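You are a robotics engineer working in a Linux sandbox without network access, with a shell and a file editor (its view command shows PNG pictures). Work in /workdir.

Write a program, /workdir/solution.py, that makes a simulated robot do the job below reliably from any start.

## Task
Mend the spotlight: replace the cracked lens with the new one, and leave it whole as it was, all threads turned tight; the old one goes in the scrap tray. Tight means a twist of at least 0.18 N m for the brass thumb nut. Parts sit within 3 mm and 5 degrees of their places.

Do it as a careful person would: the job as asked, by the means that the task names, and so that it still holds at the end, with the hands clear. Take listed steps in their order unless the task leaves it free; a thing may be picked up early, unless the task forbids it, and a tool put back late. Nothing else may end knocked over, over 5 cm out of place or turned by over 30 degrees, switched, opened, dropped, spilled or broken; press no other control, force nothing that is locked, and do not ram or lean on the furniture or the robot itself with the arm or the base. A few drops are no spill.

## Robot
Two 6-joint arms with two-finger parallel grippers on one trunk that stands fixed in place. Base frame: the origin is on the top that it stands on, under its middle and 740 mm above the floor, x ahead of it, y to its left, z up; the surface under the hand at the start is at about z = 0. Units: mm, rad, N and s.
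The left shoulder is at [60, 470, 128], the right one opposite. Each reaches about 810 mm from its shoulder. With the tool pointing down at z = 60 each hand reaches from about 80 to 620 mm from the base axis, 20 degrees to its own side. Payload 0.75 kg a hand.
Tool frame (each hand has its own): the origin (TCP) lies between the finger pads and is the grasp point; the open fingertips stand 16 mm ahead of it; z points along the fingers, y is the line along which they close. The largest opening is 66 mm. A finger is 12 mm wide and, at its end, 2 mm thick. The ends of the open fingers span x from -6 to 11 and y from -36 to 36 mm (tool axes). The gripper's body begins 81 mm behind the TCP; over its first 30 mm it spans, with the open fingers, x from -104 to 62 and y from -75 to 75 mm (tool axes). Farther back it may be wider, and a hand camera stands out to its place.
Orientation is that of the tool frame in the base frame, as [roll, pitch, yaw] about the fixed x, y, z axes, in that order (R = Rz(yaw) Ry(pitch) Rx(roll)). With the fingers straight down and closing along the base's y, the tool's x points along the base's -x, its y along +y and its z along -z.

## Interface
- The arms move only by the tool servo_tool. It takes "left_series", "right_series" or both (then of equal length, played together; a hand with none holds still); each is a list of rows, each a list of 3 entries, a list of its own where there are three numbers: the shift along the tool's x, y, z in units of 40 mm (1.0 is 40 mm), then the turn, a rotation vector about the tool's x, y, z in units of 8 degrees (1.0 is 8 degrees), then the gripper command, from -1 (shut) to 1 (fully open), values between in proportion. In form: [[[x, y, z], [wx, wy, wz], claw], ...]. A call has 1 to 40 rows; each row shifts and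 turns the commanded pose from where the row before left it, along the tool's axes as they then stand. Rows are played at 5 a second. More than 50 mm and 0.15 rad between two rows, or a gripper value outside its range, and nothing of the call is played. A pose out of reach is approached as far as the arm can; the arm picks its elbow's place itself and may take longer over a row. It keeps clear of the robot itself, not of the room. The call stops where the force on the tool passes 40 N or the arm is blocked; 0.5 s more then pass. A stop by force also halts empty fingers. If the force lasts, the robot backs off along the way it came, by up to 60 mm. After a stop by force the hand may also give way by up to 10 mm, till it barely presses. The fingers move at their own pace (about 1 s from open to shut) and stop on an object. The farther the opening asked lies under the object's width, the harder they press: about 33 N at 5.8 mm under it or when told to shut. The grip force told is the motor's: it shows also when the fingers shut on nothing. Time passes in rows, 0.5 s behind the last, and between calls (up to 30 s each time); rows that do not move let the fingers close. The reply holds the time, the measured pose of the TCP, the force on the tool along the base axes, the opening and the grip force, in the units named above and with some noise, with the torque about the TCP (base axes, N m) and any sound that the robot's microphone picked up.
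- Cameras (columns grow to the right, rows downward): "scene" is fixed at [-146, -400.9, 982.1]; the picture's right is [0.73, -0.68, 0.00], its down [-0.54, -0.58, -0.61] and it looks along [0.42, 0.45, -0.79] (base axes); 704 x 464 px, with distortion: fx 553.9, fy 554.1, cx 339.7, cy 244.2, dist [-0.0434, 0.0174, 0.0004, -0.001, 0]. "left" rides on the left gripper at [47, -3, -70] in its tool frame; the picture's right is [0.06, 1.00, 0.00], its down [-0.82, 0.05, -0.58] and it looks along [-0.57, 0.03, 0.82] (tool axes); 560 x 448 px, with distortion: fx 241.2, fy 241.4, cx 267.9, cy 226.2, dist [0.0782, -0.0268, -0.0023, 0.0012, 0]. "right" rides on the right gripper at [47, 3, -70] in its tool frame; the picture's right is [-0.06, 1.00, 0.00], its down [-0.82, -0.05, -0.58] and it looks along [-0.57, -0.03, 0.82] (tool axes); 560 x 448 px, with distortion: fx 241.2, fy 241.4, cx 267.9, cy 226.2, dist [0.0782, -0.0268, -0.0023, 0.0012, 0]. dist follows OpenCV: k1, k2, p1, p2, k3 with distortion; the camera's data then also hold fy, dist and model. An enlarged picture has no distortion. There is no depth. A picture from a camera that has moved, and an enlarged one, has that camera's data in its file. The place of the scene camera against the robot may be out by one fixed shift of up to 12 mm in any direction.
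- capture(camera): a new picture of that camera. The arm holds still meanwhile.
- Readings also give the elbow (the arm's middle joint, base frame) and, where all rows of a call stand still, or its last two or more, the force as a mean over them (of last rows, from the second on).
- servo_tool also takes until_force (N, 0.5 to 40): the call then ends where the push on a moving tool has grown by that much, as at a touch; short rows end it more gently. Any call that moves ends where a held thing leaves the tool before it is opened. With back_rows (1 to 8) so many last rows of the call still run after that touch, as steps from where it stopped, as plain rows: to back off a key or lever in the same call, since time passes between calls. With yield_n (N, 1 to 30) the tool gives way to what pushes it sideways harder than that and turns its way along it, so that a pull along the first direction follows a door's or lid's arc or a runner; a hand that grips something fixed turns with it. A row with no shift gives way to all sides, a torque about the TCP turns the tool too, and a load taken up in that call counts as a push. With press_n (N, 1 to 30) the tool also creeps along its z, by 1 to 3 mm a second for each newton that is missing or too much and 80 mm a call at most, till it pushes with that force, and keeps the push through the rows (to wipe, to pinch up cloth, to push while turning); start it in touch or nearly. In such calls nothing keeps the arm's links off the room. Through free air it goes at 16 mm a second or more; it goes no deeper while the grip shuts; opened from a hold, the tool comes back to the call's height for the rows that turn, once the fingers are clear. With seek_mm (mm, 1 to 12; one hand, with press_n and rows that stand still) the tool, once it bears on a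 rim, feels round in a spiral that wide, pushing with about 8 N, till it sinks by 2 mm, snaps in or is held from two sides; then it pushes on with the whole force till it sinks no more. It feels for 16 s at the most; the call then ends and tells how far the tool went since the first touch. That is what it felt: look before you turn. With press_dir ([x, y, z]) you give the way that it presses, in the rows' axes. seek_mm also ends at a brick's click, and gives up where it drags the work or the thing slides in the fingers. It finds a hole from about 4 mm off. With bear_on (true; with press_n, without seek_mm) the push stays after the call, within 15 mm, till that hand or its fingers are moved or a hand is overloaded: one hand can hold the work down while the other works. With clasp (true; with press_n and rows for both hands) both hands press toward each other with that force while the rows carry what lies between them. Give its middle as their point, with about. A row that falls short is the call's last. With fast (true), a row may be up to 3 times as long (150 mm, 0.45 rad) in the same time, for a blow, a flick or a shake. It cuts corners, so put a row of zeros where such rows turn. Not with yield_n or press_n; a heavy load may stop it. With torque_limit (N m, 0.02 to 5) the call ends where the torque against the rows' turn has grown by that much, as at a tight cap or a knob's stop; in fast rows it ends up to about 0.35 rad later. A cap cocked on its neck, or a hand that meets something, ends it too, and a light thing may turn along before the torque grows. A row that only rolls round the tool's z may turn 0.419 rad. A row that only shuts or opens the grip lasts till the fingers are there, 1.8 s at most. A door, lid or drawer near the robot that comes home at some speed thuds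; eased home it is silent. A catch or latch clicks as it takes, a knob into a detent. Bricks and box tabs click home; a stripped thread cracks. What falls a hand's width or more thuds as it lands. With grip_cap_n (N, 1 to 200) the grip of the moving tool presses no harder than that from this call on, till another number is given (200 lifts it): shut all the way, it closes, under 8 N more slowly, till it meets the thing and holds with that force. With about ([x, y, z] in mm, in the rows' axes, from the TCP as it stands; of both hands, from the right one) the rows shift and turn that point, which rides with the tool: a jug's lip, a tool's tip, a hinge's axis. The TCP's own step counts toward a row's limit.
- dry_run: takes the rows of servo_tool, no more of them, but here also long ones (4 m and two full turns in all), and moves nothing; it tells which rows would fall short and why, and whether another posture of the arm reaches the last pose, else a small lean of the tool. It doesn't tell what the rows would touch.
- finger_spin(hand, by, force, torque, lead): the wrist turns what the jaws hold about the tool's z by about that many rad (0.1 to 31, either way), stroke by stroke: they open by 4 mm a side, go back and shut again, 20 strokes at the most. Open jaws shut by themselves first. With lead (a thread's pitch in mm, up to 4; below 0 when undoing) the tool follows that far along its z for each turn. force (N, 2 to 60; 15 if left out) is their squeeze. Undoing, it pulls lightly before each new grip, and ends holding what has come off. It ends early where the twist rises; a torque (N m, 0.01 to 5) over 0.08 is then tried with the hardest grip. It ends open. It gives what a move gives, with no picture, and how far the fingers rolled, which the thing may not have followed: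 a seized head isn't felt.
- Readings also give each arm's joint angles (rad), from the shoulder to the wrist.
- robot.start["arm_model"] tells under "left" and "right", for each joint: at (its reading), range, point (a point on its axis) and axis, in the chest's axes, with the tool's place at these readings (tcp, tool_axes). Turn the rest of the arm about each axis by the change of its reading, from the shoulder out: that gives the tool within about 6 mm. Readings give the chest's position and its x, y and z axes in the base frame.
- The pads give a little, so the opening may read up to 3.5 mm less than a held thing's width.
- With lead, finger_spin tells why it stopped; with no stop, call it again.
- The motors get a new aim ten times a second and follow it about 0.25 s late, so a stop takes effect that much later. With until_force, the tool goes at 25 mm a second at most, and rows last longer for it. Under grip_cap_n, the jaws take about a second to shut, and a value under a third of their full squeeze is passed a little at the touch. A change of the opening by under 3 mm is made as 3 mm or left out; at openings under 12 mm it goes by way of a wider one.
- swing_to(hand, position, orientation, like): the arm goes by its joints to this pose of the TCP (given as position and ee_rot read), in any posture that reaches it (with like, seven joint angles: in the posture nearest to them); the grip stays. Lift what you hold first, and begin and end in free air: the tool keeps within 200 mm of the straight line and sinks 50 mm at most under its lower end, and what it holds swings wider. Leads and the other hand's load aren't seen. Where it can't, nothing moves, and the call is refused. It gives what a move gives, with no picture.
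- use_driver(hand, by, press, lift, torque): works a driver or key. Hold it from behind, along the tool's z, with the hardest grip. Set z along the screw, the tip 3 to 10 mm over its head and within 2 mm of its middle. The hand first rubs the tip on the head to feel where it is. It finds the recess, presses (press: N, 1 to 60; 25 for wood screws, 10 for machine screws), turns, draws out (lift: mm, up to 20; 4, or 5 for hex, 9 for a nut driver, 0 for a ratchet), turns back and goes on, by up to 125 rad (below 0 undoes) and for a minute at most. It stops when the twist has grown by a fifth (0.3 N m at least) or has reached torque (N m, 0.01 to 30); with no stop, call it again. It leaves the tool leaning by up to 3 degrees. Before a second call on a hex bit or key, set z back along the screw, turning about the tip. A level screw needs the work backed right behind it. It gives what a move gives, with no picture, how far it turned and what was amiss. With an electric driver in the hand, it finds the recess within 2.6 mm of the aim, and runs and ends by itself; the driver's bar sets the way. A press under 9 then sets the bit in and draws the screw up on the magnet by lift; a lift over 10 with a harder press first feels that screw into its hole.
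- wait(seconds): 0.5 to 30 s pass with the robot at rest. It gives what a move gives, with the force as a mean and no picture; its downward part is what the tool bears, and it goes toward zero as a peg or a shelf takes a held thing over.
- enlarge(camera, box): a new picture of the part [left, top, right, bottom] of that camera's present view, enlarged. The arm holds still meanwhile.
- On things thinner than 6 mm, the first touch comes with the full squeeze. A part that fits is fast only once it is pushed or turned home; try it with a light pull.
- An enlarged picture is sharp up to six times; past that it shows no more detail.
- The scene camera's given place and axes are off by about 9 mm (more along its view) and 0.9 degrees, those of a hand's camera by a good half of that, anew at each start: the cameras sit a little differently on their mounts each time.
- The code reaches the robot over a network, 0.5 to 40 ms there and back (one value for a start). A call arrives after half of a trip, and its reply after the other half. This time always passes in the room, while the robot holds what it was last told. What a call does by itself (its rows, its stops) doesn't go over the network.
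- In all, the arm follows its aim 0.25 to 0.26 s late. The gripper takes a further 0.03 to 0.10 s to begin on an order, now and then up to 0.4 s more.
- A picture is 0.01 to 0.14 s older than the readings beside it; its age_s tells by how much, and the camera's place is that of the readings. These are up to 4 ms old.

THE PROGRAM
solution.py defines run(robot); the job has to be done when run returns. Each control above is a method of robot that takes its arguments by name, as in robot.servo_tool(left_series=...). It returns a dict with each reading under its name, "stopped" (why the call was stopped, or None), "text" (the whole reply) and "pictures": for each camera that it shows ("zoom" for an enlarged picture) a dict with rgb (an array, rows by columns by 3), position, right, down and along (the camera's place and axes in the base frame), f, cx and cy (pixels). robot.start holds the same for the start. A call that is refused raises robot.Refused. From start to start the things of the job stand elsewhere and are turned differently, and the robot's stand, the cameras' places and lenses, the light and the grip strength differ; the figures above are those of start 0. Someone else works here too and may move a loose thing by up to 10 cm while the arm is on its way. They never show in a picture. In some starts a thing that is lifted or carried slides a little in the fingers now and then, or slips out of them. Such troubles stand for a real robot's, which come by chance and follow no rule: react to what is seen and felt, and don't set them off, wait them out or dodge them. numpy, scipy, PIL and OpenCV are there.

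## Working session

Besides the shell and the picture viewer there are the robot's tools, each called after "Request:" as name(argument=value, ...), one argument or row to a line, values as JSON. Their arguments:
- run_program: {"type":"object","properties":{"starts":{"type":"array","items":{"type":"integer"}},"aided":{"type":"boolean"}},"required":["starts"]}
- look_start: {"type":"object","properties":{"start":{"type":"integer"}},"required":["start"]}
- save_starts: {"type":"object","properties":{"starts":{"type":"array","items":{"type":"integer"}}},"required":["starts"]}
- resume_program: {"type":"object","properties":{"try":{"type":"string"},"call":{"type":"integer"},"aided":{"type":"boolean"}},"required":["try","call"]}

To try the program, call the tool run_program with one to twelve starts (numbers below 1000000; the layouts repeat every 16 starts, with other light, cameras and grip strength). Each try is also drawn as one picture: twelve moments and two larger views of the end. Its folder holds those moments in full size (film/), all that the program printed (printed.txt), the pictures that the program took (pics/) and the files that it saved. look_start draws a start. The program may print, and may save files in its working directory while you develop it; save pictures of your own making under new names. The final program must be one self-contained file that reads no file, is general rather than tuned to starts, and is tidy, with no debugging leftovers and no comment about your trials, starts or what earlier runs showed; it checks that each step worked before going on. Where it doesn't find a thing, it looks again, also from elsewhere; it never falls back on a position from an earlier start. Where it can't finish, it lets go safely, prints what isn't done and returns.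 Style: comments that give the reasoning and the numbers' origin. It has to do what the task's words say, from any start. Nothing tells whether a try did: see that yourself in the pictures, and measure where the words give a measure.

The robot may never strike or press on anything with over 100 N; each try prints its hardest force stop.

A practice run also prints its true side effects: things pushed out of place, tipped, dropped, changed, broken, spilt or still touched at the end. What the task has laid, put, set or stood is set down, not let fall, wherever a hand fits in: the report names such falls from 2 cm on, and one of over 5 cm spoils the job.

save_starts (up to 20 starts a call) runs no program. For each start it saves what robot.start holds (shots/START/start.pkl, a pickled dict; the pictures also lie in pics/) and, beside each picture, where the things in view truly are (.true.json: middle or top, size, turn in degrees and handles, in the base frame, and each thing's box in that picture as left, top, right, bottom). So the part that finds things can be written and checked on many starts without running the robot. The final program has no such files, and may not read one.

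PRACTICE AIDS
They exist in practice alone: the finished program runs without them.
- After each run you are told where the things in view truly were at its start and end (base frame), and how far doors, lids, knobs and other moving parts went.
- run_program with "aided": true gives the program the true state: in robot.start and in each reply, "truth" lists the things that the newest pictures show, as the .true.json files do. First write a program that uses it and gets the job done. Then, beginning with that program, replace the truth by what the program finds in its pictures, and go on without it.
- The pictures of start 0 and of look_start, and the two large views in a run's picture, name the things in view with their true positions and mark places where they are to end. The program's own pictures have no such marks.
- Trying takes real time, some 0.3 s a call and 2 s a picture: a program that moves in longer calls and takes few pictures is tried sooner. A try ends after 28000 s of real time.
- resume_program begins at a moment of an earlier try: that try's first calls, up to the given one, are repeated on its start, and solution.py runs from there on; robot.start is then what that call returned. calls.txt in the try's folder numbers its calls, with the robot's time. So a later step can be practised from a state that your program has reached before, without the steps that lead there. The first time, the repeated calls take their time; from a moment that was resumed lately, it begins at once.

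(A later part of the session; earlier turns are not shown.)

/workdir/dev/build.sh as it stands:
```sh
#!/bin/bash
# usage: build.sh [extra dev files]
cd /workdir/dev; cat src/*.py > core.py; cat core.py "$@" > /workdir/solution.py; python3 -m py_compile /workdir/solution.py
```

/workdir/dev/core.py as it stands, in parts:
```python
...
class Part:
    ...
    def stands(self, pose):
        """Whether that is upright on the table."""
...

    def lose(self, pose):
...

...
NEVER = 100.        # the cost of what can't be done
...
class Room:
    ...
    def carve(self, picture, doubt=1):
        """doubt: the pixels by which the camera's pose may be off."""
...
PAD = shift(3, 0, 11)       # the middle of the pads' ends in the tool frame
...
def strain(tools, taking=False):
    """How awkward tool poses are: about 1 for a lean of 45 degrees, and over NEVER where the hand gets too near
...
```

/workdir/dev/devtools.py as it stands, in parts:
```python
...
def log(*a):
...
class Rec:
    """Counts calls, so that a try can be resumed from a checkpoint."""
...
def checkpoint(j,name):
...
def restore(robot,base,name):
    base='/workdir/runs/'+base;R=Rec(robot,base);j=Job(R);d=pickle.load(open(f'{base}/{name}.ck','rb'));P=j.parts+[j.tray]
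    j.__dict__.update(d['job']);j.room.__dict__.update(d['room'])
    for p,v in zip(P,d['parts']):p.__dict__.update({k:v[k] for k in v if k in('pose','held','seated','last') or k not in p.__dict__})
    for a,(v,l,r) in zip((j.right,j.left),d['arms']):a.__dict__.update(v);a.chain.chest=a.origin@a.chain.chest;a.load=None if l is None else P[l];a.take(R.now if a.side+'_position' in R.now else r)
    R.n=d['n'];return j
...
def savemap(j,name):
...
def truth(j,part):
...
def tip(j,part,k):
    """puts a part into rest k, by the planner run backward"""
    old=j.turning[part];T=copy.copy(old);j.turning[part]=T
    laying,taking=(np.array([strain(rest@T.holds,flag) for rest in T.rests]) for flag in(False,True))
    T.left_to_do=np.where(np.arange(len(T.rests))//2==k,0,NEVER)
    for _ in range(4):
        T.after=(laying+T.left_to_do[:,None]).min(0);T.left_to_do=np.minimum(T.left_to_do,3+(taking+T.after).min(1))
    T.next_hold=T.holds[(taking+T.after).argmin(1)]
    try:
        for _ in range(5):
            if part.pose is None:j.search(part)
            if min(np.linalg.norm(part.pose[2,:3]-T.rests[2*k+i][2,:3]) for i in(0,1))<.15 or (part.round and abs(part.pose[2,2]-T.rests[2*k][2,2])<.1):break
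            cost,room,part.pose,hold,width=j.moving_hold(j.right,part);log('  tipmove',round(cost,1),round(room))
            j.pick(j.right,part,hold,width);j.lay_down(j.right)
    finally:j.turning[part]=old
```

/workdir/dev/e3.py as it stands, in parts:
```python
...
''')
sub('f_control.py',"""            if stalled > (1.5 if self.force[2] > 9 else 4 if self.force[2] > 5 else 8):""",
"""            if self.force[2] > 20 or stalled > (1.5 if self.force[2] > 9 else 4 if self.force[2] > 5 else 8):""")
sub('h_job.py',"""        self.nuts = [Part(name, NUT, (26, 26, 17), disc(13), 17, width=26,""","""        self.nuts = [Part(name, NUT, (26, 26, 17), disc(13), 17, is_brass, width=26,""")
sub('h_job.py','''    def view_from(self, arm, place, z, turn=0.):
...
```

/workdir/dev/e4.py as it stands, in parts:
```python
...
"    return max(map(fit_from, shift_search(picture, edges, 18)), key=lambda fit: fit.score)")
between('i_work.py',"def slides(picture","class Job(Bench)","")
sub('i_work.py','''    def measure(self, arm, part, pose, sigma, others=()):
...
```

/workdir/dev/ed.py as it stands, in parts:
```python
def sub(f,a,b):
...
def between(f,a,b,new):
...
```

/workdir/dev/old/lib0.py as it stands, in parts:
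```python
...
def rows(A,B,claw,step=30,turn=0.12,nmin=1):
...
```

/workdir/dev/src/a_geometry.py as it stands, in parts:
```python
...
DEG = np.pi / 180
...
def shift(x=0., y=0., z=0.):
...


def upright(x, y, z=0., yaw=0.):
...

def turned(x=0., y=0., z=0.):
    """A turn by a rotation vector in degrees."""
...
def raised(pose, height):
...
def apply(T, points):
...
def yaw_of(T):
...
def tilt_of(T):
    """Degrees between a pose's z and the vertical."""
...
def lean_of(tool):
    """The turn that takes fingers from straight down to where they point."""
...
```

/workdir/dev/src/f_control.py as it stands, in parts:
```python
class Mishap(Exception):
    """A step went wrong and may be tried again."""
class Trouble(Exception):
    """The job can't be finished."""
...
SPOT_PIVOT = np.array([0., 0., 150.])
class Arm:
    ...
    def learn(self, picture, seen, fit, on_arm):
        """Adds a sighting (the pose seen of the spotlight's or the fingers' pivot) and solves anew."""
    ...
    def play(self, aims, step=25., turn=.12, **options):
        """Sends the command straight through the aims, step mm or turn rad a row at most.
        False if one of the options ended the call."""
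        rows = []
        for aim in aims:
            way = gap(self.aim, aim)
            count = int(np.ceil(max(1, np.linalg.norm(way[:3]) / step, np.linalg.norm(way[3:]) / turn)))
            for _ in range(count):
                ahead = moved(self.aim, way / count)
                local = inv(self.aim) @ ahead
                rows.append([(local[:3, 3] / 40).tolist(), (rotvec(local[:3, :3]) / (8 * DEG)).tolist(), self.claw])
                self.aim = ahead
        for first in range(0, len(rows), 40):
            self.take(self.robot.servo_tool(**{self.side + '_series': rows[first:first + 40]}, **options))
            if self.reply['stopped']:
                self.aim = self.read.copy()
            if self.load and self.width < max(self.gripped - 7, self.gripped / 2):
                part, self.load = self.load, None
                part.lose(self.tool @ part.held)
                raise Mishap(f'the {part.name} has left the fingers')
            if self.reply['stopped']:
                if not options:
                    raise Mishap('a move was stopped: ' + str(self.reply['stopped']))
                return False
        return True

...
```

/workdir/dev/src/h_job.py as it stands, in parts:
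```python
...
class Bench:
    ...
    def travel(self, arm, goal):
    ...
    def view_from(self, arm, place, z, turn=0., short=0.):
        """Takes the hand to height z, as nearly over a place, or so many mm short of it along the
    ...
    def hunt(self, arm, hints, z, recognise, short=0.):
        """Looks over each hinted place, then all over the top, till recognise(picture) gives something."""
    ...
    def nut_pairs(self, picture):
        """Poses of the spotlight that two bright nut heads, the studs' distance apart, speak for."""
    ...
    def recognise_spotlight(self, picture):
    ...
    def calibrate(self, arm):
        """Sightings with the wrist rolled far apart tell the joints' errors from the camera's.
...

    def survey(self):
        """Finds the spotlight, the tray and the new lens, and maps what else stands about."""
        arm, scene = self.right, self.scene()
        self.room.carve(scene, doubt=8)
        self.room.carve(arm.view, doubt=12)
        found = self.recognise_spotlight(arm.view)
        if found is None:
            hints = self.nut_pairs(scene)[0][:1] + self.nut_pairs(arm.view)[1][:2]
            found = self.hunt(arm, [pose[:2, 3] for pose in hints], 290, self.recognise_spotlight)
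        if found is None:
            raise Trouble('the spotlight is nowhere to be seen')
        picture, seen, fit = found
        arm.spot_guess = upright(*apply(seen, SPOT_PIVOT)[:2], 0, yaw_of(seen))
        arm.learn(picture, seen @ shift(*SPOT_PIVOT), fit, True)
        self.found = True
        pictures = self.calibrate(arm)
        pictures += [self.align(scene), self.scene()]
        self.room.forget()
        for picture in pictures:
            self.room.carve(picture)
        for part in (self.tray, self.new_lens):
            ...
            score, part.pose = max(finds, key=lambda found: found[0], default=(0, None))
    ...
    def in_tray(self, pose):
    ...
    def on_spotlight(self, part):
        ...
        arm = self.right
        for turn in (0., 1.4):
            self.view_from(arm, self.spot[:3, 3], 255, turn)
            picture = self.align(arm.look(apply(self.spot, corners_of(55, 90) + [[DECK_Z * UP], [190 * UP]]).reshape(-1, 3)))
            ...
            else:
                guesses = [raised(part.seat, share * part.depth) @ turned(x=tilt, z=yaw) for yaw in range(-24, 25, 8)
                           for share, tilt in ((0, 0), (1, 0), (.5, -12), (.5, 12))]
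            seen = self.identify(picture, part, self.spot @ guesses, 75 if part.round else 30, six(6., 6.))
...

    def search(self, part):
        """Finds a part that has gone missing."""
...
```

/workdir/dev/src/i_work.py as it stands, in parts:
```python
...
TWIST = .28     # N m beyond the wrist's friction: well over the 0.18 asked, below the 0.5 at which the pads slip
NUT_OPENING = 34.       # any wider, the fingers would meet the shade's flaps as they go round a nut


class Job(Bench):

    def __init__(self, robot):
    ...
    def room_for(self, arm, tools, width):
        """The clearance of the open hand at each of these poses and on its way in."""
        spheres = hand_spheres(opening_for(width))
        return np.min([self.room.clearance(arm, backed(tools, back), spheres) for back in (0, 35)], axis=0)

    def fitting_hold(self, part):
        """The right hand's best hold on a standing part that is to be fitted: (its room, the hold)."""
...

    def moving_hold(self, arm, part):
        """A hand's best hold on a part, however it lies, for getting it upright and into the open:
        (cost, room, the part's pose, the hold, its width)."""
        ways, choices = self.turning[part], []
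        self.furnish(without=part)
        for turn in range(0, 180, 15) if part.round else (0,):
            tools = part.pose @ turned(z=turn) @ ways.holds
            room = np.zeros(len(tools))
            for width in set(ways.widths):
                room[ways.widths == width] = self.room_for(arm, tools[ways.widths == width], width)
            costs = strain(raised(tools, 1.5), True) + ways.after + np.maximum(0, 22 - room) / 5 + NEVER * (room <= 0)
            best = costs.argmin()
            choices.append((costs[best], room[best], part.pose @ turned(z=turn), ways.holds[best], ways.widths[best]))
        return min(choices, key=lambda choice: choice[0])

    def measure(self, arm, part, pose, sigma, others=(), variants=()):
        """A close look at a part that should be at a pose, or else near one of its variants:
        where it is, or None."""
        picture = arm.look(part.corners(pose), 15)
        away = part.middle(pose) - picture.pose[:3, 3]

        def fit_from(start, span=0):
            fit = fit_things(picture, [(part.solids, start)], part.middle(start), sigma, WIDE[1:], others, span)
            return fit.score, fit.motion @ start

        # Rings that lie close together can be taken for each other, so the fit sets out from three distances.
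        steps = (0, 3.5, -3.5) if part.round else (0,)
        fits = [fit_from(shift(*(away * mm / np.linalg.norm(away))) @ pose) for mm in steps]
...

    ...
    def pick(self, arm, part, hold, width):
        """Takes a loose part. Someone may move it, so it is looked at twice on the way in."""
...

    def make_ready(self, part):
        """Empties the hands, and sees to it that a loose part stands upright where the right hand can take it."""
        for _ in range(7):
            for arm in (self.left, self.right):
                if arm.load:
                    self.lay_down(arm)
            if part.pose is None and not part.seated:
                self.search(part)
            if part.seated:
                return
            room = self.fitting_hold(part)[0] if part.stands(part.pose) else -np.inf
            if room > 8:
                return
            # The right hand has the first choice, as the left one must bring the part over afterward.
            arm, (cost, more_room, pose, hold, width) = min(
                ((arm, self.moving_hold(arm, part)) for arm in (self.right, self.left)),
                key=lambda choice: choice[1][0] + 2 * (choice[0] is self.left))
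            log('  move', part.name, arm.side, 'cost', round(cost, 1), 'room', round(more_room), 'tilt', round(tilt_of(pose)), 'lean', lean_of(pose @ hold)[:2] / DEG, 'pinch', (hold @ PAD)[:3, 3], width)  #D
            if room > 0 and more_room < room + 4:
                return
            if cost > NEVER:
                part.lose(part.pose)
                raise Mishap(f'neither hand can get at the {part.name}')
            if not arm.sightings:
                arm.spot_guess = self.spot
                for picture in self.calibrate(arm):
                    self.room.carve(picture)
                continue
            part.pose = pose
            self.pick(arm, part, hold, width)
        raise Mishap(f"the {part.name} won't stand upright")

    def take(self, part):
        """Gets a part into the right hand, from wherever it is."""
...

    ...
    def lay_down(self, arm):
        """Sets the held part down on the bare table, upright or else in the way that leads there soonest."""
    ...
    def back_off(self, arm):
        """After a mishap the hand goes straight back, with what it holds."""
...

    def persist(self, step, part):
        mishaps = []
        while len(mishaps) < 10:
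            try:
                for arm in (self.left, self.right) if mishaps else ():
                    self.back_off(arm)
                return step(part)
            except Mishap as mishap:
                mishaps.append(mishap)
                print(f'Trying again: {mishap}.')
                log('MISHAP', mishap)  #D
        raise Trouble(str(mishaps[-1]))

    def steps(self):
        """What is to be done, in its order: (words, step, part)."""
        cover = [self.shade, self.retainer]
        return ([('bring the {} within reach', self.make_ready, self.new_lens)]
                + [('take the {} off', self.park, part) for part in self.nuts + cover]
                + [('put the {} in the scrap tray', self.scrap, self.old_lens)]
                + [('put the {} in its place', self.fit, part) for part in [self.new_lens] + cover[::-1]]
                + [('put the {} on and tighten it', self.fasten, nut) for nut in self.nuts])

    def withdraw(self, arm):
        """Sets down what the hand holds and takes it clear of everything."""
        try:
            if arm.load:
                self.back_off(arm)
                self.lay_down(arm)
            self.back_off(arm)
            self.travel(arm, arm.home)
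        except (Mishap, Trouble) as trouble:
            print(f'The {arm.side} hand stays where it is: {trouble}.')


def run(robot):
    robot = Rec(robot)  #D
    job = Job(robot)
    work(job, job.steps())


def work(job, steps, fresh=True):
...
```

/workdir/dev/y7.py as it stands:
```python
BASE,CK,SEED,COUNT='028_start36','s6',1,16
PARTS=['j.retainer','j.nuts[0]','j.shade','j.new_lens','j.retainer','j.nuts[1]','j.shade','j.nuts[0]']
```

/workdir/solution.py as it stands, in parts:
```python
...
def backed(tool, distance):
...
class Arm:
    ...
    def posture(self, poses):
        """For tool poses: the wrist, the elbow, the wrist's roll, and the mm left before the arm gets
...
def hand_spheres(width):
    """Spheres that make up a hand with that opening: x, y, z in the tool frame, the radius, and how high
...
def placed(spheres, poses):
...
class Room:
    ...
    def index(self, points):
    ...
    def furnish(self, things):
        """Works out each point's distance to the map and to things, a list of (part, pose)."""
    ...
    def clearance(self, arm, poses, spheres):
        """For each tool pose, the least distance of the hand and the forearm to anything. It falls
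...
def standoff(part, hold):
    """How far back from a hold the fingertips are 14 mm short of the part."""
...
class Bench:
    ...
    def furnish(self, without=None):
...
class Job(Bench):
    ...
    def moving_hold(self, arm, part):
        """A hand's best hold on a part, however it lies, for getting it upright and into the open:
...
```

```bash
cd /workdir/dev; grep -n "CHECKP\|TROUBLE" ../runs/030*/log.txt | cut -c1-120; ls; ./build.sh devtools.py; cat > /tmp/t1.py <<'E'
import os,sys; os.chdir('/tmp'); sys.path.insert(0,'/workdir')
from solution import *
import solution as S
S.log=lambda *a:print(*a)
class Fake:
    Refused=Exception
    def __init__(s): s.start={}
j=restore(Fake(),'030_start36',sys.argv[1])
part=j.new_lens;arm=j.left
print(part.pose)
cost,room,pose,hold,width=j.moving_hold(arm,part)
print(cost,room,standoff(part,hold))
sp=hand_spheres(66)
for w in (part,None):
  j.furnish(without=w)
  for b in range(0,100,10):
    T=backed(pose@hold,b);pts=placed(sp,T[None])[0];d=j.room.distance[j.room.index(pts)]-sp[:,3]
    print(b,T[:3,3],j.room.clearance(arm,[T],sp),d.argmin(),d.min().round(),arm.posture(T[None])[3])
E
python3 /tmp/t1.py d12 2>&1 | tail -30
```

```text
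12:[ 225  363.3] CHECKPOINT d0 call 225
52:[ 280  433.6] CHECKPOINT d1 call 280
89:[ 333  499.1] CHECKPOINT d2 call 333
110:[ 361  538.2] CHECKPOINT d3 call 361
185:[ 457  677.9] CHECKPOINT d4 call 457
312:[ 625  881.6] TROUBLE neither hand can get at the left nut
324:[ 647  915.1] CHECKPOINT d6 call 647
364:[ 703  995.9] CHECKPOINT d7 call 703
463:[ 852 1161.4] CHECKPOINT d8 call 852
532:[ 942 1296.8] CHECKPOINT d9 call 942
593:[1030 1373.6] TROUBLE neither hand can get at the right nut
605:[1052 1411.5] CHECKPOINT d10 call 1052
727:[1213 1701.0] CHECKPOINT d11 call 1213
839:[1381 1916.4] TROUBLE the left hand has no free way
852:[1404 1961.4] CHECKPOINT d12 call 1404
917:[1492 2103.6] CHECKPOINT d13 call 1492
956:[1546 2196.7] CHECKPOINT d14 call 1546
1108:[1747 2558.7] CHECKPOINT d15 call 1747
1193:[1867 2675.3] TROUBLE neither hand can get at the right nut
ba2.py
build.sh
core.py
devtools.py
e1.py
e2.py
e3.py
e4.py
ed.py
kview.py
ld
lg
mont.py
old
plot.py
src
t20.py
t21.py
t22.py
t23.py
t30.py
t31.py
t31h.py
t32.py
t33.py
t34.py
t35.py
t36.py
t37.py
t38.py
t39.py
t40.py
t41.py
t42.py
y1.py
y2.py
y3.py
y4.py
y5.py
y6.py
y7.py
[[ -0.     0.87  -0.5  180.49]
 [ -0.    -0.5   -0.87  32.32]
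 [ -1.     0.     0.    25.96]
 [  0.     0.     0.     1.  ]]
2.58970189569561 19.206809997558594 43.44355797512503
0 [169.9   13.76  32.45] [19.21] 10 19.0 [51.98]
10 [166.71   8.18  40.11] [25.27] 10 25.0 [36.61]
20 [163.53   2.6   47.78] [22.25] 10 22.0 [20.98]
30 [160.34  -2.99  55.44] [24.16] 10 24.0 [5.08]
40 [157.15  -8.57  63.1 ] [13.94] 10 29.0 [-11.06]
50 [153.97 -14.15  70.76] [-2.45] 4 31.0 [-27.45]
60 [150.78 -19.73  78.42] [-57.12] 30 32.0 [-82.12]
70 [147.6  -25.32  86.08] [-63.16] 30 32.0 [-88.16]
80 [144.41 -30.9   93.74] [-69.08] 30 32.0 [-94.08]
90 [141.22 -36.48 101.4 ] [-74.86] 30 32.0 [-99.86]
0 [169.9   13.76  32.45] [1.98] 6 2.0 [51.98]
10 [166.71   8.18  40.11] [2.] 5 2.0 [36.61]
20 [163.53   2.6   47.78] [5.] 0 5.0 [20.98]
30 [160.34  -2.99  55.44] [13.85] 0 14.0 [5.08]
40 [157.15  -8.57  63.1 ] [13.94] 5 21.0 [-11.06]
50 [153.97 -14.15  70.76] [-2.45] 0 30.0 [-27.45]
60 [150.78 -19.73  78.42] [-57.12] 30 32.0 [-82.12]
70 [147.6  -25.32  86.08] [-63.16] 30 32.0 [-88.16]
80 [144.41 -30.9   93.74] [-69.08] 30 32.0 [-94.08]
90 [141.22 -36.48 101.4 ] [-74.86] 30 32.0 [-99.86]
```

```bash
cd /workdir/dev; cat src/a_geometry.py src/b_solids.py src/d_fit.py; cat ed.py lg ld
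```

```text
"""Mend the spotlight."""
import itertools

import cv2
import numpy as np
from scipy import ndimage
from scipy.spatial.distance import cdist
from scipy.spatial.transform import Rotation

# ---------------------------------------------------------------- poses (4 x 4, mm and rad)

UP = np.array([0., 0., 1.])
DEG = np.pi / 180


def rot(vector):
    return cv2.Rodrigues(np.asarray(vector, float))[0]


def rotvec(R):
    return Rotation.from_matrix(R).as_rotvec()


def frame(R=np.eye(3), p=(0, 0, 0)):
    T = np.eye(4)
    T[:3, :3], T[:3, 3] = R, p
    return T


def shift(x=0., y=0., z=0.):
    return frame(p=(x, y, z))


def upright(x, y, z=0., yaw=0.):
    return frame(rot(UP * yaw), (x, y, z))


def turned(x=0., y=0., z=0.):
    """A turn by a rotation vector in degrees."""
    return frame(rot(np.array([x, y, z]) * DEG))


def raised(pose, height):
    return shift(z=height) @ pose


def backed(tool, distance):
    return tool @ shift(z=-distance)


def inv(T):
    return frame(T[:3, :3].T, -T[:3, :3].T @ T[:3, 3])


def apply(T, points):
    return np.asarray(points, float) @ T[:3, :3].T + T[:3, 3]


def gap(A, B):
    """Shift and turn, in the outer frame's axes, that take pose A to pose B."""
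    return np.r_[B[:3, 3] - A[:3, 3], rotvec(B[:3, :3] @ A[:3, :3].T)]


def moved(T, step):
    """The inverse of gap: pose T after that shift and turn."""
    return frame(rot(step[3:]) @ T[:3, :3], T[:3, 3] + step[:3])


def yaw_of(T):
    return np.arctan2(T[1, 0] - T[0, 1], T[0, 0] + T[1, 1])


def tilt_of(T):
    """Degrees between a pose's z and the vertical."""
    return np.degrees(np.arccos(np.clip(T[2, 2], -1, 1)))


def lean_of(tool):
    """The turn that takes fingers from straight down to where they point."""
    axis = np.cross(-UP, tool[:3, 2])
    return axis / np.sinc(np.arccos(np.clip(-tool[2, 2], -1, 1)) / np.pi)


def six(mm, degrees):
    """Spread of a pose: three lengths and three angles."""
    return np.r_[np.broadcast_to(mm, 3), np.broadcast_to(degrees, 3) * DEG]


def wrap(angle, period=2 * np.pi):
    return (angle + period / 2) % period - period / 2


def hand_down(x, y, z, yaw=0.):
    """Tool pose with the fingers straight down; at yaw 0 they close along y."""
    return frame(rot(UP * yaw) @ np.diag([-1., 1., -1.]), (x, y, z))


class Picture:
    """A picture with its lens. Whoever took it corrects pose (the camera's) and sets the rest."""

    def __init__(self, data):
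        self.rgb = np.asarray(data['rgb'])
        self.f = np.array([data['f'], data.get('fy', data['f'])])
        self.centre = np.array([data['cx'], data['cy']])
        self.dist = np.asarray(data.get('dist', np.zeros(5)), float)
        self.size = np.array(self.rgb.shape[1::-1])
        u, _, v = np.linalg.svd(np.c_[data['right'], data['down'], data['along']])
        self.pose = frame(u @ v, data['position'])
        self.q = self.tool = self.tint = self.slopes = None
        self.smooth = cv2.GaussianBlur(self.rgb.astype(np.float32), (0, 0), 0.7)
        self.free = np.ones(self.rgb.shape[:2], np.uint8)    # 0 where the fingers hide the view

    def project(self, points):
        """Pixels of world points."""
        X = apply(inv(self.pose), points)
        x, y = (X[..., i] / np.maximum(X[..., 2], 1e-3) for i in (0, 1))
        k1, k2, p1, p2, k3 = self.dist
        r2 = np.minimum(x * x + y * y, 2.5)      # the polynomial folds back beyond the corners
        g = 1 + r2 * (k1 + r2 * (k2 + r2 * k3))
        return np.stack([x * g + 2 * p1 * x * y + p2 * (r2 + 2 * x * x),
                         y * g + p1 * (r2 + 2 * y * y) + 2 * p2 * x * y], -1) * self.f + self.centre

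    def rays(self, pixels):
        """Unit directions, in the world, through pixels."""
        n = (np.asarray(pixels, float).reshape(-1, 1, 2) - self.centre) / self.f
        n = cv2.undistortPoints(n, np.eye(3), self.dist).reshape(-1, 2)
        d = np.c_[n, np.ones(len(n))] @ self.pose[:3, :3].T
        return d / np.linalg.norm(d, axis=1, keepdims=True)

    def on_level(self, pixels, z):
        """World points at height z that show at these pixels."""
        d, eye = self.rays(pixels), self.pose[:3, 3]
        return eye + d * ((z - eye[2]) / np.minimum(d[:, 2], -1e-3))[:, None]

    def box(self, points, margin):
        """The part of the picture, [left, top, right, bottom], that holds these world points."""
        u = self.project(points)
        low = np.clip(u.min(0) - margin, 0, self.size - 40)
        return [int(v) for v in np.r_[low, np.clip(u.max(0) + margin, low + 40, self.size)]]

    def shows(self, points, margin=3):
        """Which world points fall inside the picture and beside the fingers."""
        u = self.project(points)
        ok = ((u > margin) & (u < self.size - 1 - margin)).all(-1)
        return ok & (apply(inv(self.pose), points)[..., 2] > 10) & (self.at(self.free, u) > 0)

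    def hide(self, points):
        """Leaves out of account what lies within the outline of these world points."""
        cv2.fillConvexPoly(self.free, cv2.convexHull(np.clip(self.project(points), -9999, 9999).astype(np.int32)), 0)
        self.slopes = None

    def at(self, image, pixels):
        i = np.clip(np.round(pixels), 0, self.size - 1).astype(int)
        return image[i[..., 1], i[..., 0]]

    def sample(self, image, points):
        """What an image of the picture's size holds where the world points show."""
        return self.at(image, self.project(points))


# ---------------------------------------------------------------- solids and their edges

def along(a, b, spacing):
    """Points, with their direction, spread over the line from a to b."""
    a, b = np.asarray(a, float), np.asarray(b, float)
    length = np.linalg.norm(b - a)
    n = int(length / spacing)
    return np.c_[a + ((np.arange(n) + .5) / max(n, 1))[:, None] * (b - a),
                 np.tile((b - a) / length, (n, 1))]


def around(x, y, z, r, spacing):
    """Points, with their direction, spread over a level circle."""
    n = max(12, int(2 * np.pi * r / spacing))
    a = (np.arange(n) + .5) * 2 * np.pi / n
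    c, s = np.cos(a), np.sin(a)
    return np.c_[x + r * c, y + r * s, z + 0 * a, -s, c, 0 * a]


def carried(T, edges):
    return np.c_[apply(T, edges[:, :3]), edges[:, 3:] @ T[:3, :3].T]


SKIN = 0.04     # mm that a solid is shrunk by, so that it doesn't hide its own edges


class Block:
    """A box with upright bores (x, y, r). With no spacing it only hides other things."""

    def __init__(self, a, b, bores=(), pose=np.eye(4), spacing=5.):
        self.lo, self.hi = np.minimum(a, b).astype(float), np.maximum(a, b).astype(float)
        self.bores, self.pose = bores, pose
        lines = [np.zeros((0, 6))]
        for axis in range(3 if spacing else 0):
            for corner in ((0, 0), (0, 1), (1, 0), (1, 1)):
                ends = [np.where(np.insert(corner, axis, end), self.hi, self.lo) for end in (0, 1)]
                lines.append(along(*ends, spacing))
        for x, y, r in bores if spacing else ():
            lines += [around(x, y, z, r, .7 * spacing) for z in (self.lo[2], self.hi[2])]
        self.lines = np.vstack(lines)

    def edges(self, eye):
        return self.lines

    def span(self, eye, rays):
        """Where each ray eye + t * ray enters and leaves."""
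        a, b = (self.lo + SKIN - eye) / rays, (self.hi - SKIN - eye) / rays
        return np.minimum(a, b).max(1), np.maximum(a, b).min(1)


class Plate(Block):
    """A dark box with bevelled edges. Of a bevel, the lower edge stands out against what lies
    behind it, and the upper one where the side below it is in view."""

    def __init__(self, a, b, bevel, bores=()):
        super().__init__(a, b, bores, spacing=0)
        self.rims = []
        for axis in (0, 1):
            for way, wall in ((-1, self.lo[axis]), (1, self.hi[axis])):
                def rim(inset, z):
                    ends = np.array([self.lo + 1, self.hi - 1])
                    ends[:, axis], ends[:, 2] = wall - way * inset, z
                    return along(*ends, 4.)
                facing = np.vstack([rim(bevel, self.hi[2]), rim(0, self.lo[2] + bevel)])
                self.rims.append((axis, way, wall, facing, rim(0, self.hi[2] - bevel)))
        self.lines = np.vstack([self.lines] + [around(x, y, z, r, min(3., r / 2))
                                               for x, y, r in bores for z in (self.lo[2], self.hi[2])])
        self.hi[2] -= bevel

    def edges(self, eye):
        return np.vstack([self.lines] + [facing if way * (eye[axis] - wall) > 0 else far
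                                         for axis, way, wall, facing, far in self.rims])


class Tube:
    """An upright cylinder, solid or with a bore."""

    def __init__(self, r, z0, z1, bore=0., pose=np.eye(4), spacing=3.):
        self.r, self.z, self.pose, self.spacing = r, (z0, z1), pose, spacing
        self.bores = [(0, 0, bore)] if bore else []
        self.lines = np.vstack([around(0, 0, z, radius, spacing) for z in self.z for radius in (r, bore) if radius])

    def edges(self, eye):
        distance = np.hypot(eye[0], eye[1])
        if distance < 1.5 * self.r:
            return self.lines
        flanks = np.arctan2(eye[1], eye[0]) + np.arccos(self.r / distance) * np.array([-1, 1])
        return np.vstack([self.lines] + [
            along(*[(self.r * np.cos(a), self.r * np.sin(a), z) for z in self.z], self.spacing)
            for a in flanks])

    def span(self, eye, rays):
        a, b = (rays[:, :2] ** 2).sum(1), rays[:, :2] @ eye[:2]
        root = np.sqrt(np.maximum(b * b - a * (eye[:2] @ eye[:2] - (self.r - SKIN) ** 2), 0))
        low, high = (self.z[0] + SKIN - eye[2]) / rays[:, 2], (self.z[1] - SKIN - eye[2]) / rays[:, 2]
        return (np.maximum((-b - root) / a, np.minimum(low, high)),
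                np.minimum((-b + root) / a, np.maximum(low, high)))


def first_hit(things, eye, points):
    """The share of the way from eye to each point that is free of the things, a list of (solids, pose)."""
    free = np.ones(len(points))
    for solids, pose in things:
        for solid in solids:
            back = inv(pose @ solid.pose)
            start = apply(back, eye)
            rays = apply(back, points) - start
            rays[np.abs(rays) < 1e-9] = 1e-9
            enter, leave = solid.span(start, rays)
            leave = np.minimum(leave, 1)
            hit = (enter < leave) & (leave > 0)
            for x, y, r in solid.bores:
                off = [np.hypot(*(start[:2] - (x, y) + t[:, None] * rays[:, :2]).T) for t in (enter, leave)]
                hit &= np.maximum(*off) > r + 2 * SKIN
            free[hit] = np.minimum(free, enter)[hit]
    return free


def edges_in_view(picture, things, others=()):
    """World points and directions of the things' edges that the picture should show."""
    eye = picture.pose[:3, 3]
    edges = np.vstack([carried(pose @ solid.pose, solid.edges(apply(inv(pose @ solid.pose), eye)))
                       for solids, pose in things for solid in solids])
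    edges = edges[picture.shows(edges[:, :3])]
    return edges[first_hit(list(things) + list(others), eye, edges[:, :3]) == 1]


# ---------------------------------------------------------------- fitting a pose to edges

def best_of(scored, count):
    """So many of a list of (score, thing), the best first."""
    return sorted(scored, key=lambda entry: -entry[0])[:count]


def edge_directions(picture, edges):
    """Pixels of edge points and the unit direction of the edge there."""
    u = picture.project(edges[:, :3])
    t = picture.project(edges[:, :3] + .1 * edges[:, 3:]) - u
    return u, t / np.maximum(np.linalg.norm(t, axis=1, keepdims=True), 1e-9)


def nearest_edges(picture, u, t, reach):
    """Looks across each edge point for a step in colour: its offset (pixels), weight, normal."""
    normal = np.c_[-t[:, 1], t[:, 0]]
    steps = np.arange(-int(2.5 * reach + 2), int(2.5 * reach + 2) + .1, .5)
    across = (u[:, None] + steps[:, None] * normal[:, None]).astype(np.float32)
    colour = np.mean([cv2.remap(picture.smooth, across + (k * t[:, None]).astype(np.float32), None,
                                cv2.INTER_LINEAR, borderMode=cv2.BORDER_REPLICATE)
                      for k in range(-2, 3)], axis=0)      # along the edge, against the grain
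    slope = np.linalg.norm(colour[:, 2:] - colour[:, :-2], axis=2)
    a, b, c = slope[:, :-2], slope[:, 1:-1], slope[:, 2:]
    place = steps[2:-2] + .25 * (a - c) / np.minimum(a - 2 * b + c, -1e-6)
    # The parts are black, so a step counts by its size against the root of the brightness.
    strength = b * 5 / np.sqrt(colour[:, 2:-2].mean(2) + 4)
    strength = np.where((b > a) & (b >= c) & (strength > .8), np.minimum(strength, 8), 0)
    best = (strength * np.exp(-.5 * (np.clip(place, -99, 99) / reach) ** 2)).argmax(1)
    rows = np.arange(len(u))
    weight = np.minimum(strength[rows, best], 6) / 6
    return np.where(weight > 0, place[rows, best], 0), weight, normal


class Fit:
    """Outcome of fit_edges: the world motion found, how well the edges agree, how sure it is."""

    def __init__(self, motion, score=0., count=0, information=np.zeros((6, 6))):
        self.motion, self.score, self.count, self.information = motion, score, count, information
    def __repr__(self): return f'fit({self.score:.2f} n{self.count})'  #D


def fit_edges(picture, edges_at, pivot, sigma, reaches):
    """Moves a model till its edges lie on the picture's.

    edges_at(motion) gives the model's visible edges after a world motion. sigma (mm, rad) is how far
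    it is likely to be off, about the pivot; reaches are the shrinking search widths in pixels.
    """
    total, prior = np.zeros(6), np.diag(1 / np.asarray(sigma, float) ** 2)
    centre = shift(*pivot)
    motion = np.eye(4)
    for reach in reaches:
        edges = edges_at(motion)
        if len(edges) < 12:
            return Fit(motion)
        points = edges[:, :3]
        u, t = edge_directions(picture, edges)
        offset, weight, normal = nearest_edges(picture, u, t, reach)
        slide = np.stack([((picture.project(points + .01 * axis) - u) * normal).sum(1) * 100
                          for axis in np.eye(3)], 1)
        J = np.c_[slide, np.cross(points - pivot - total[:3], slide)]
        step = np.zeros(6)
        for _ in range(5):
            w = weight / (1 + ((offset - J @ step) / (.6 * reach)) ** 2) / max(1., reach) ** 2
            information = J.T @ (J * w[:, None])
            step = np.linalg.solve(information + prior, J.T @ (w * offset) - prior @ total)
        total = gap(centre, moved(moved(centre, total), step))
        motion = moved(centre, total) @ inv(centre)
    tolerance = max(.8, .14 * np.median(np.linalg.norm(slide, axis=1)))      # px; knurls aren't in the models
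    score = np.mean(weight * np.exp(-.5 * ((offset - J @ step) / tolerance) ** 2))
    return Fit(motion, score, len(edges), information)


def edge_maps(picture, edges):
    """How much more the picture changes across each of 12 directions than across the others,
    with the edge points' pixels and the direction of each."""
    if picture.slopes is None:
        root = np.sqrt(cv2.GaussianBlur(picture.smooth, (0, 0), 1.3) + 4) * 10
        gx, gy = cv2.Sobel(root, -1, 1, 0) / 8, cv2.Sobel(root, -1, 0, 1) / 8
        maps = np.array([np.minimum(np.linalg.norm(gx * np.cos(a) + gy * np.sin(a), axis=2), 5)
                         for a in np.arange(12) * 15 * DEG], np.float32) * picture.free
        picture.slopes = maps - maps.mean(0)
    u, t = edge_directions(picture, edges)
    return picture.slopes, u, np.round(np.arctan2(t[:, 0], -t[:, 1]) / (15 * DEG)).astype(int) % 12


def slide_search(picture, edges, span):
    """World motion (a turn about the camera) that best lays edges on the picture, within span px,
    and how much speaks for it."""
    if len(edges) < 12:
        return np.eye(4), 0.
    maps, u, bins = edge_maps(picture, edges)
    votes = np.zeros((2 * span + 1,) * 2, np.float32)
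    for (x, y), k in zip(np.round(u).astype(int) - span, bins):
        patch = maps[k, max(y, 0):y + len(votes), max(x, 0):x + len(votes)]
        votes[max(-y, 0):, max(-x, 0):][:patch.shape[0], :patch.shape[1]] += patch
    best = np.array(np.unravel_index(votes.argmax(), votes.shape))[::-1] - span
    a, b = picture.rays([u.mean(0), u.mean(0) + best])
    eye = shift(*picture.pose[:3, 3])
    return eye @ frame(rot(np.cross(a, b))) @ inv(eye), votes.max() / np.sqrt(len(u))


def shift_search(picture, edges, reach):
    """The shifts, up to reach mm each way, that best lay edges close to the camera on the picture."""
    maps, _, bins = edge_maps(picture, edges)
    maps = ndimage.gaussian_filter(maps, (0, 2.5, 2.5))     # a step of 1 mm is some 7 px
    shifts = np.stack(np.meshgrid(*[np.arange(-reach, reach + 1.)] * 3, indexing='ij'), -1)
    votes = sum(picture.sample(maps[k], point + shifts) for point, k in zip(edges[:, :3], bins))
    peaks = votes == ndimage.maximum_filter(votes, 5)
    return [shift(*way) for _, way in best_of(zip(votes[peaks], shifts[peaks]), 6)]


WIDE, NARROW = (8, 6, 4, 3, 2, 1.5, 1.2, 1), (3, 2, 1.5, 1.2, 1)


def fit_things(picture, things, pivot, sigma, reaches=NARROW, others=(), span=0):
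    """Fits things, a list of (solids, pose) that move as one; others only hide them."""
    first = slide_search(picture, edges_in_view(picture, things, others), span)[0] if span else np.eye(4)

    def edges_at(motion):
        return edges_in_view(picture, [(s, motion @ first @ pose) for s, pose in things], others)

    fit = fit_edges(picture, edges_at, apply(first, pivot), sigma, reaches)
    fit.motion = fit.motion @ first
    return fit

def sub(f,a,b):
    f='/workdir/dev/src/'+f;s=open(f).read();assert s.count(a)==1,(f,a,s.count(a));open(f,'w').write(s.replace(a,b))
def between(f,a,b,new):
    f='/workdir/dev/src/'+f;s=open(f).read();assert s.count(a)==1,(f,a,s.count(a));i=s.index(a);j=len(s) if b is None else s.index(b,i)
    open(f,'w').write(s[:i]+new+s[j:])
#!/bin/bash
# usage: lg RUNDIR [width]
grep -v -e ' pic ' -e travel -e sink -e stroke -e '  miss' -e CHECKP /workdir/runs/$1/log.txt | sed -e 's/lean \[[^]]*\]//' | cut -c1-${2:-150}
#!/bin/bash
# usage: ld RUNPREFIX [width]: drops and what followed, repeats left out
for r in /workdir/runs/$1*; do echo "== $(basename $r)"; grep -h 'DROP\|MISHAP\|TROUBLE\|identify\| move \|  # \| pic .* identify' $r/log.txt | grep -v 'torque_limit\|heard: thud$' | python3 -c "
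import sys,re
seen={};mute=False;last=''
for l in sys.stdin:
    l=l.rstrip()
    if ' pic ' in l:
        if last:print(last,'k'+l.split('pic ')[1].split()[0]);last=''
        continue
    if 'DROP' in l:seen={};mute=False
    if 'TROUBLE' in l:seen={};mute=False
    if mute:continue
    t=re.sub(r'^\[ *(\d+) +[\d.]+\] *',r'\1 ',l)
    if 'identify' in l:
        m=re.match(r'(\d+) identify (.*?) (\d+) \[\((\S+), (\d+), (\d+), (\[.*?\])\)(?:, \((\S+), \d+, (\d+))?.*\] (\[.*\]) (\d+)',t)
        last=f'{m[1]}  id {m[2]} n{m[3]} {m[4]}/{m[5]} off{m[7]} 2nd {m[8]}@{m[9]} at {[round(float(v)) for v in m[10][1:-1].split()]} tilt {m[11]}';continue
    if ' move ' in t and 'MISHAP' not in t:t=t.split(' pinch')[0]
    print(t[:${2:-150}])
    if 'MISHAP' in l:
        k=l.split('MISHAP')[1];seen[k]=seen.get(k,0)+1;mute=seen[k]>=2
"; done
```

```bash
cd /workdir/dev; cp -r src old/src_v4; cat > e5.py <<'E'
from ed import *
sub('i_work.py',"for back in (0, 35)], axis=0)","for back in (0, 35, 65)], axis=0)")
between('i_work.py','    def moving_hold(self, arm, part):','    def measure(','''    def moving_hold(self, arm, part):
        """A hand's best hold on a part, however it lies, for getting it upright and into the open."""
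        ways, choices = self.turning[part], []
        self.furnish(without=part)
        for turn in range(0, 180, 15) if part.round else (0,):
            pose = part.pose @ turned(z=turn)
            tools, room = pose @ ways.holds, np.zeros(len(ways.holds))
            for width in set(ways.widths):
                room[ways.widths == width] = self.room_for(arm, tools[ways.widths == width], width)
            costs = strain(raised(tools, 1.5), True) + ways.after + np.maximum(0, 22 - room) / 5 + NEVER * (room <= 0)
            best = costs.argmin()
            choices.append(Move(costs[best], room[best], arm, part, pose, ways.holds[best], ways.widths[best]))
        return min(choices, key=lambda move: move.cost)

    def best_move(self, part):
        """The right hand has the first choice, as the left one must bring the part over afterward."""
        return min((self.moving_hold(arm, part) for arm in (self.right, self.left)),
                   key=lambda move: move.cost + 2 * (move.arm is self.left))

    def neighbours(self, part):
        """The loose parts that lie within a hand's width of a part, the nearest first."""
        gaps = [(cdist(apply(other.pose, other.outline), apply(part.pose, part.outline)).min(), other)
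                for other in self.parts if other is not part and other.pose is not None
                and not (other is self.old_lens and self.in_tray(other.pose))]
        return [other for apart, other in sorted(gaps, key=lambda entry: entry[0]) if apart < 75]

''')
between('i_work.py','    def make_ready(self, part):','    def take(self, part):','''    def make_ready(self, part):
        """Empties the hands, and sees to it that a loose part stands upright where the right hand can take it."""
        for _ in range(9):
            for arm in (self.left, self.right):
                if arm.load:
                    self.lay_down(arm)
            if part.pose is None and not part.seated:
                self.search(part)
            if part.seated:
                return
            room = self.fitting_hold(part)[0] if part.stands(part.pose) else -np.inf
            if room > 8:
                return
            move = self.best_move(part)
            if room > 0 and move.room < room + 4:
                return
            for other in self.neighbours(part):     # what is in the way goes first
                move = move if move.cost < NEVER else self.best_move(other)
            log('  move', move.part.name, move.arm.side, 'cost', round(move.cost, 1), 'room', round(move.room), 'tilt', round(tilt_of(move.pose)), 'lean', lean_of(move.pose @ move.hold)[:2] / DEG, 'pinch', (move.hold @ PAD)[:3, 3], move.width)  #D
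            if move.cost >= NEVER:
                part.lose(part.pose)        # it may have been seen wrong
                raise Mishap(f'neither hand can get at the {part.name}')
            if move.arm.sightings:
                move.part.pose = move.pose
                self.pick(move.arm, move.part, move.hold, move.width)
            else:
                move.arm.spot_guess = self.spot
                for picture in self.calibrate(move.arm):
                    self.room.carve(picture)
        raise Mishap(f"the {part.name} won't stand upright")

''')
sub('i_work.py','''go round a nut

''','''go round a nut

Move = collections.namedtuple('Move', 'cost room arm part pose hold width')

''')
sub('a_geometry.py','import itertools','import collections\nimport itertools')
between('i_work.py','    def persist(self, step, part):',None,'''    def persist(self, step, part):
        """Each step sets out from what is known just then, so after a mishap it is simply begun anew."""
        mishaps = []
        while len(mishaps) < 10:
            try:
                for arm in (self.left, self.right) if mishaps else ():
                    self.back_off(arm)
                return step(part)
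            except (Mishap, self.robot.Refused) as mishap:
                mishaps.append(mishap)
                print(f'Trying again: {mishap}.')
                log('MISHAP', mishap)  #D
        raise Trouble(str(mishaps[-1]))

    def steps(self):
        """What is to be done, in its order: (words, step, part)."""
        cover = [self.shade, self.retainer]
        return ([('find the {}', lambda _: self.survey(), self.body),
                 ('bring the {} within reach', self.make_ready, self.new_lens)]
                + [('take the {} off', self.park, part) for part in self.nuts + cover]
                + [('put the {} in the scrap tray', self.scrap, self.old_lens)]
                + [('put the {} in its place', self.fit, part) for part in [self.new_lens] + cover[::-1]]
                + [('put the {} on and tighten it', self.fasten, nut) for nut in self.nuts])

    def withdraw(self, arm):
        """Sets down what the hand holds and takes it clear of everything."""
        try:
            if arm.load:
                self.back_off(arm)
                self.lay_down(arm)
            self.back_off(arm)
            self.travel(arm, arm.home)
        except (Mishap, Trouble, self.robot.Refused) as trouble:
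            print(f'The {arm.side} hand stays where it is: {trouble}.')

    def work(self, steps):
        try:
            while steps:
                log('STEP', steps[0][0].format(steps[0][2].name))  #D
                self.persist(*steps[0][1:])
                steps.pop(0)
                checkpoint(self, f's{len(steps)}')  #D
                len(steps) == 11 and savemap(self, 'map')  #D
            print('The spotlight is mended.')
        except Trouble as trouble:
            log('TROUBLE', trouble)  #D
            print(f'Stopped: {trouble}. Not done:', '; '.join(words.format(part.name) for words, _, part in steps))
        finally:
            for arm in (self.left, self.right):
                self.withdraw(arm)
        log('END')  #D


def run(robot):
    robot = Rec(robot)  #D
    job = Job(robot)
    job.work(job.steps())
''')
between('h_job.py','    def survey(self):','        pictures = self.calibrate(arm)','''    def find_spotlight(self, scene):
        arm = self.right
        self.room.carve(scene, doubt=8)
        self.room.carve(arm.view, doubt=12)
        found = self.recognise_spotlight(arm.view)
        if found is None:
            hints = self.nut_pairs(scene)[0][:1] + self.nut_pairs(arm.view)[1][:2]
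            found = self.hunt(arm, [pose[:2, 3] for pose in hints], 290, self.recognise_spotlight)
        if found is None:
            raise Trouble('the spotlight is nowhere to be seen')
        picture, seen, fit = found
        arm.spot_guess = upright(*apply(seen, SPOT_PIVOT)[:2], 0, yaw_of(seen))
        arm.learn(picture, seen @ shift(*SPOT_PIVOT), fit, True)
        self.found = True

    def survey(self):
        """Finds the spotlight, the tray and the new lens, and maps what else stands about."""
        arm, scene = self.right, self.scene()
        if not self.found:
            self.find_spotlight(scene)
''')
sub('h_job.py','''        for turn in (0., 1.4):
            self.view_from(arm, self.spot''','''        for turn, askew in ((0., 24), (1.4, 88)):
            self.view_from(arm, self.spot''')
sub('h_job.py','''                guesses = [raised(part.seat, share * part.depth) @ turned(x=tilt, z=yaw) for yaw in range(-24, 25, 8)
                           for share, tilt in ((0, 0), (1, 0), (.5, -12), (.5, 12))]''','''                guesses = [raised(part.seat, share * part.depth) @ turned(z=yaw) @ turned(x=tilt)
                           for yaw in range(-askew, askew + 1, 8)
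                           for share, tilt in ((0, 0), (1, 0), (.5, -12), (.5, 12), (.7, -24), (.7, 24))]''')
sub('f_control.py','''            self.take(self.robot.servo_tool(**{self.side + '_series': rows[first:first + 40]}, **options))
''','''            try:
                self.take(self.robot.servo_tool(**{self.side + '_series': rows[first:first + 40]}, **options))
            except self.robot.Refused:
                self.aim = self.read.copy()
                raise
''')
E
python3 e5.py; sed -i 's/robot=Rec(robot);job=_DROP\[.job.\]=Job(robot);work(job,job.steps())/robot=Rec(robot);job=_DROP["job"]=Job(robot);job.work(job.steps())/' y5.py
sed -i "s/cost,room,part.pose,hold,width=j.moving_hold(j.right,part)/cost,room,_,_,part.pose,hold,width=j.moving_hold(j.right,part)/" devtools.py
cat > y8.py <<'E'


def run(robot):
    j=restore(robot,BASE,CK)
    for name in PARTS:
        part=eval(name)
        try:
            j.persist(j.park,part);truth(j,part);print('recovered',name)
        except Trouble as e:
            log('TROUBLE',e);print('trouble',name,e)
E
echo "BASE,CK,PARTS='030_start36','d4',['j.nuts[1]']" > y7.py
sed -n '176,312p' ../runs/030_start36/log.txt | grep -v "sink\| pic \|travel" | cut -c1-200 | head -40
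```

```text
[ 439  654.2]   measure retainer 0.86 1 [-0.8  -0.96 -0.09  0.08  0.36  0.43]
[ 443  659.0]   measure retainer 0.86 1 [ 0.29  0.17  0.   -0.09 -0.13  0.1 ]
[ 446  661.9]   at grip [-1.39  1.   -0.51 -0.06  0.01 -0.1 ]
[ 447  663.3]   shut retainer 55.4 [ 417.73 -246.22   30.75]
[ 453  673.8] DROP retainer over spotlight [323. -94. 175.] -> []
[ 457  677.9] CHECKPOINT d4 call 457
[ 460  681.9] scene fit(0.79 n489) [-0.15 -0.14 -0.78]
[ 460  681.9]   identify retainer 28 [(0.25, 106, 12, [-22.0, 3.7]), (0.17, 48, 0, [-3.0, 7.0]), (0.15, 73, 0, [-7.4, 5.1]), (0.13, 28, 0, [-0.7, 2.2])] [280.95 -84.65 135.29] 13
[ 463  687.8] scene fit(0.78 n576) [ 0.1  -0.3   0.34]
[ 463  687.8]   identify retainer 28 [(0.3, 110, 0, [-6.0, 1.1]), (0.24, 112, 12, [-4.2, 1.4]), (0.22, 124, 12, [-15.0, 5.8]), (0.15, 76, 12, [-8.9, 6.7])] [278.86 -91.22 131.07] 1
[ 464  687.8] scene fit(0.76 n668) [ 15.48 -26.06  27.36]
[ 475  706.5]   identify retainer 108 [(0.71, 259, 180, [-1.2, 0.4]), (0.71, 259, 180, [-1.2, 0.4]), (0.71, 258, 180, [-1.2, 0.4]), (0.71, 258, 180, [-1.2, 0.4])] [ 526.17 -102.05   10.83] 180
[ 475  706.5]   move retainer right cost 7.2 room 32 tilt 180 lean [ -2.48 -39.61] pinch [ -0.  -57.   11.5] 55.5
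[ 479  717.6]   measure retainer 0.79 1 [ 1.44 -0.05  0.48 -0.25 -0.25 -0.22]
[ 483  721.7]   measure retainer 0.8 1 [ 0.14  0.06  0.12 -0.03  0.05  0.04]
[ 486  725.4]   at grip [ 0.23 -0.62  0.21 -0.06  0.16 -0.3 ]
[ 487  726.8]   shut retainer 55.9 [ 575.09 -104.96   16.97]
[ 488  728.3]   place for retainer [ 405.75 -250.04   73.1 ] tilt 90 lean [-43.08  25.14] clear 32 cost 243
[ 492  742.7]   measure retainer 0.72 1 [ 0.05 -0.18  0.03  0.13  0.05 -0.87]
[ 492  742.7]   held [-32.59   0.24 -35.43] tilt 140.0 w 55.9
[ 500  749.6]   down retainer [ 0.13 -1.06  1.32 -0.41  0.23 -0.13] tilt 90
[ 503  753.0]   move retainer right cost 2.0 room 31 tilt 90 lean [ 34.6  -20.08] pinch [ 0.   0.  19.5] 55.5
[ 507  761.0]   measure retainer 0.81 1 [-0.69  1.36  0.09  0.45 -0.    0.49]
[ 511  765.8]   measure retainer 0.8 1 [ 0.21  0.24 -0.03 -0.01  0.03 -0.  ]
[ 514  769.6]   at grip [ 0.97  0.   -1.    0.01  0.2  -0.17]
[ 515  771.0]   shut retainer 55.4 [ 391.37 -273.67   81.3 ]
[ 516  772.5]   place for retainer [ 400. -245.    0.] tilt 0 lean [-0.2  49.81] clear 23 cost 276
[ 520  786.1]   measure retainer 0.81 1 [-0.06 -0.19 -0.76  0.    0.18  0.05]
[ 520  786.1]   held [16.53  0.04 24.75] tilt 49.7 w 55.4
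[ 529  793.8]   down retainer [-1.13 -0.18  0.9  -0.02  0.08 -0.14] tilt 0
[ 532  797.2]   grip retainer room 24 roll 0.59 lean 0
[ 533  797.2] TRUTH [('lens retainer', [400.0, -237.0, 12.0], -179.0, 0)] believed (array([ 398.83, -245.17,   11.5 ]), 0)
[ 533  797.2]   grip left nut room -9 roll 0.18 lean 0
[ 533  797.2]   move left nut right cost 105.4 room -4 tilt 0 lean [7.04 7.11] pinch [ 0.   0.  11.5] 26
[ 533  797.2] MISHAP neither hand can get at the left nut
[ 538  800.6] scene fit(0.76 n668) [ 15.01 -25.44  27.7 ]
[ 542  803.8]   identify left nut 50 [(0.5, 34, 0, [-0.9, 0.7]), (0.42, 42, 180, [-1.9, 7.2]), (0.3, 39, 90, [-1.5, 1.6]), (0.22, 24, 90, [-1.9, 0.5])] [ 185.19 -276.72    7.64] 1
[ 542  803.8]   identify left nut 324 [(0.42, 36, 162, [0.3, 2.4]), (0.42, 36, 162, [0.3, 2.1]), (0.42, 35, 162, [0.3, 4.2]), (0.4, 27, 18, [-3.2, 2.5])] [ 204.76 -275.49   16.04] 164
[ 544  807.4]   identify left nut 50 [(0.0, 0, 50, [0.0, 0.0]), (0.0, 0, 50, [0.0, 0.0]), (0.0, 0, 50, [0.0, 0.0]), (0.0, 0, 50, [0.0, 0.0])] [ 111.54 -345.26    8.5 ] 0
[ 546  808.6]   identify left nut 50 [(0.38, 48, 0, [0.3, 0.8]), (0.26, 32, 50, [-1.1, 0.4]), (0.22, 29, 180, [-1.8, 4.4]), (0.21, 51, 90, [0.2, 1.5])] [ 157.8  -208.6     8.88] 1
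```

```bash
cd /workdir/dev; echo "BASE,CK,PARTS='030_start36','d4',['j.retainer','j.nuts[1]']" > y7.py; ./build.sh devtools.py y8.py y7.py; grep -n "DROP" ../runs/030_start36/log.txt | cut -c1-170
```

```text
11:[ 221  359.1] DROP retainer over left nut [ 246. -343.   73.] -> [([246.0, -336.0, 12.0], -129.0, 0)]
51:[ 276  429.4] DROP right nut over left nut [ 210. -327.  139.] -> [([221.0, -329.0, 9.0], 169.0, 0), ([218.0, -204.0, 9.0], -180.0, 0)]
88:[ 329  494.9] DROP shade over left nut [ 213. -323.   82.] -> [([220.0, -333.0, 26.0], -3.0, 0)]
109:[ 357  534.1] DROP new lens over spotlight [ 294. -108.  178.] -> [([453.0, -100.0, 9.0], 153.0, 180)]
184:[ 453  673.8] DROP retainer over spotlight [323. -94. 175.] -> []
323:[ 643  911.0] DROP shade over new lens [ 177. -168.   98.] -> [([182.0, -154.0, 26.0], -36.0, 0)]
363:[ 699  991.7] DROP right nut over scrap tray [ 352. -443.  148.] -> [([222.0, -334.0, 11.0], 161.0, 51), ([406.0, -327.0, 15.0], 143.0, 51)]
462:[ 848 1157.3] DROP retainer over spotlight [ 360. -173.  159.] -> [([444.0, -99.0, 12.0], -106.0, 180)]
531:[ 938 1292.7] DROP right nut over shade [ 217. -376.  127.] -> [([267.0, -398.0, 11.0], 139.0, 52), ([406.0, -327.0, 15.0], 143.0, 51)]
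604:[1048 1407.4] DROP shade over cracked lens [ 310. -110.  180.] -> [([385.0, -62.0, 77.0], 0.0, 65)]
726:[1209 1696.8] DROP new lens over spotlight [280. -77. 166.] -> [([250.0, 29.0, 12.0], 82.0, 173)]
851:[1400 1957.2] DROP retainer over new lens [195.  34.  63.] -> [([210.0, 40.0, 28.0], -88.0, 90)]
916:[1488 2099.4] DROP shade over scrap tray [ 282. -366.  128.] -> [([261.0, -365.0, 42.0], -54.0, 12)]
955:[1542 2192.5] DROP shade over spotlight [281. -75. 174.] -> [([265.0, -63.0, 163.0], 34.0, 25)]
1107:[1743 2554.5] DROP right nut over retainer [  98. -102.  152.] -> [([83.0, -127.0, 9.0], -97.0, 0), ([407.0, -327.0, 15.0], 145.0, 51)]
```

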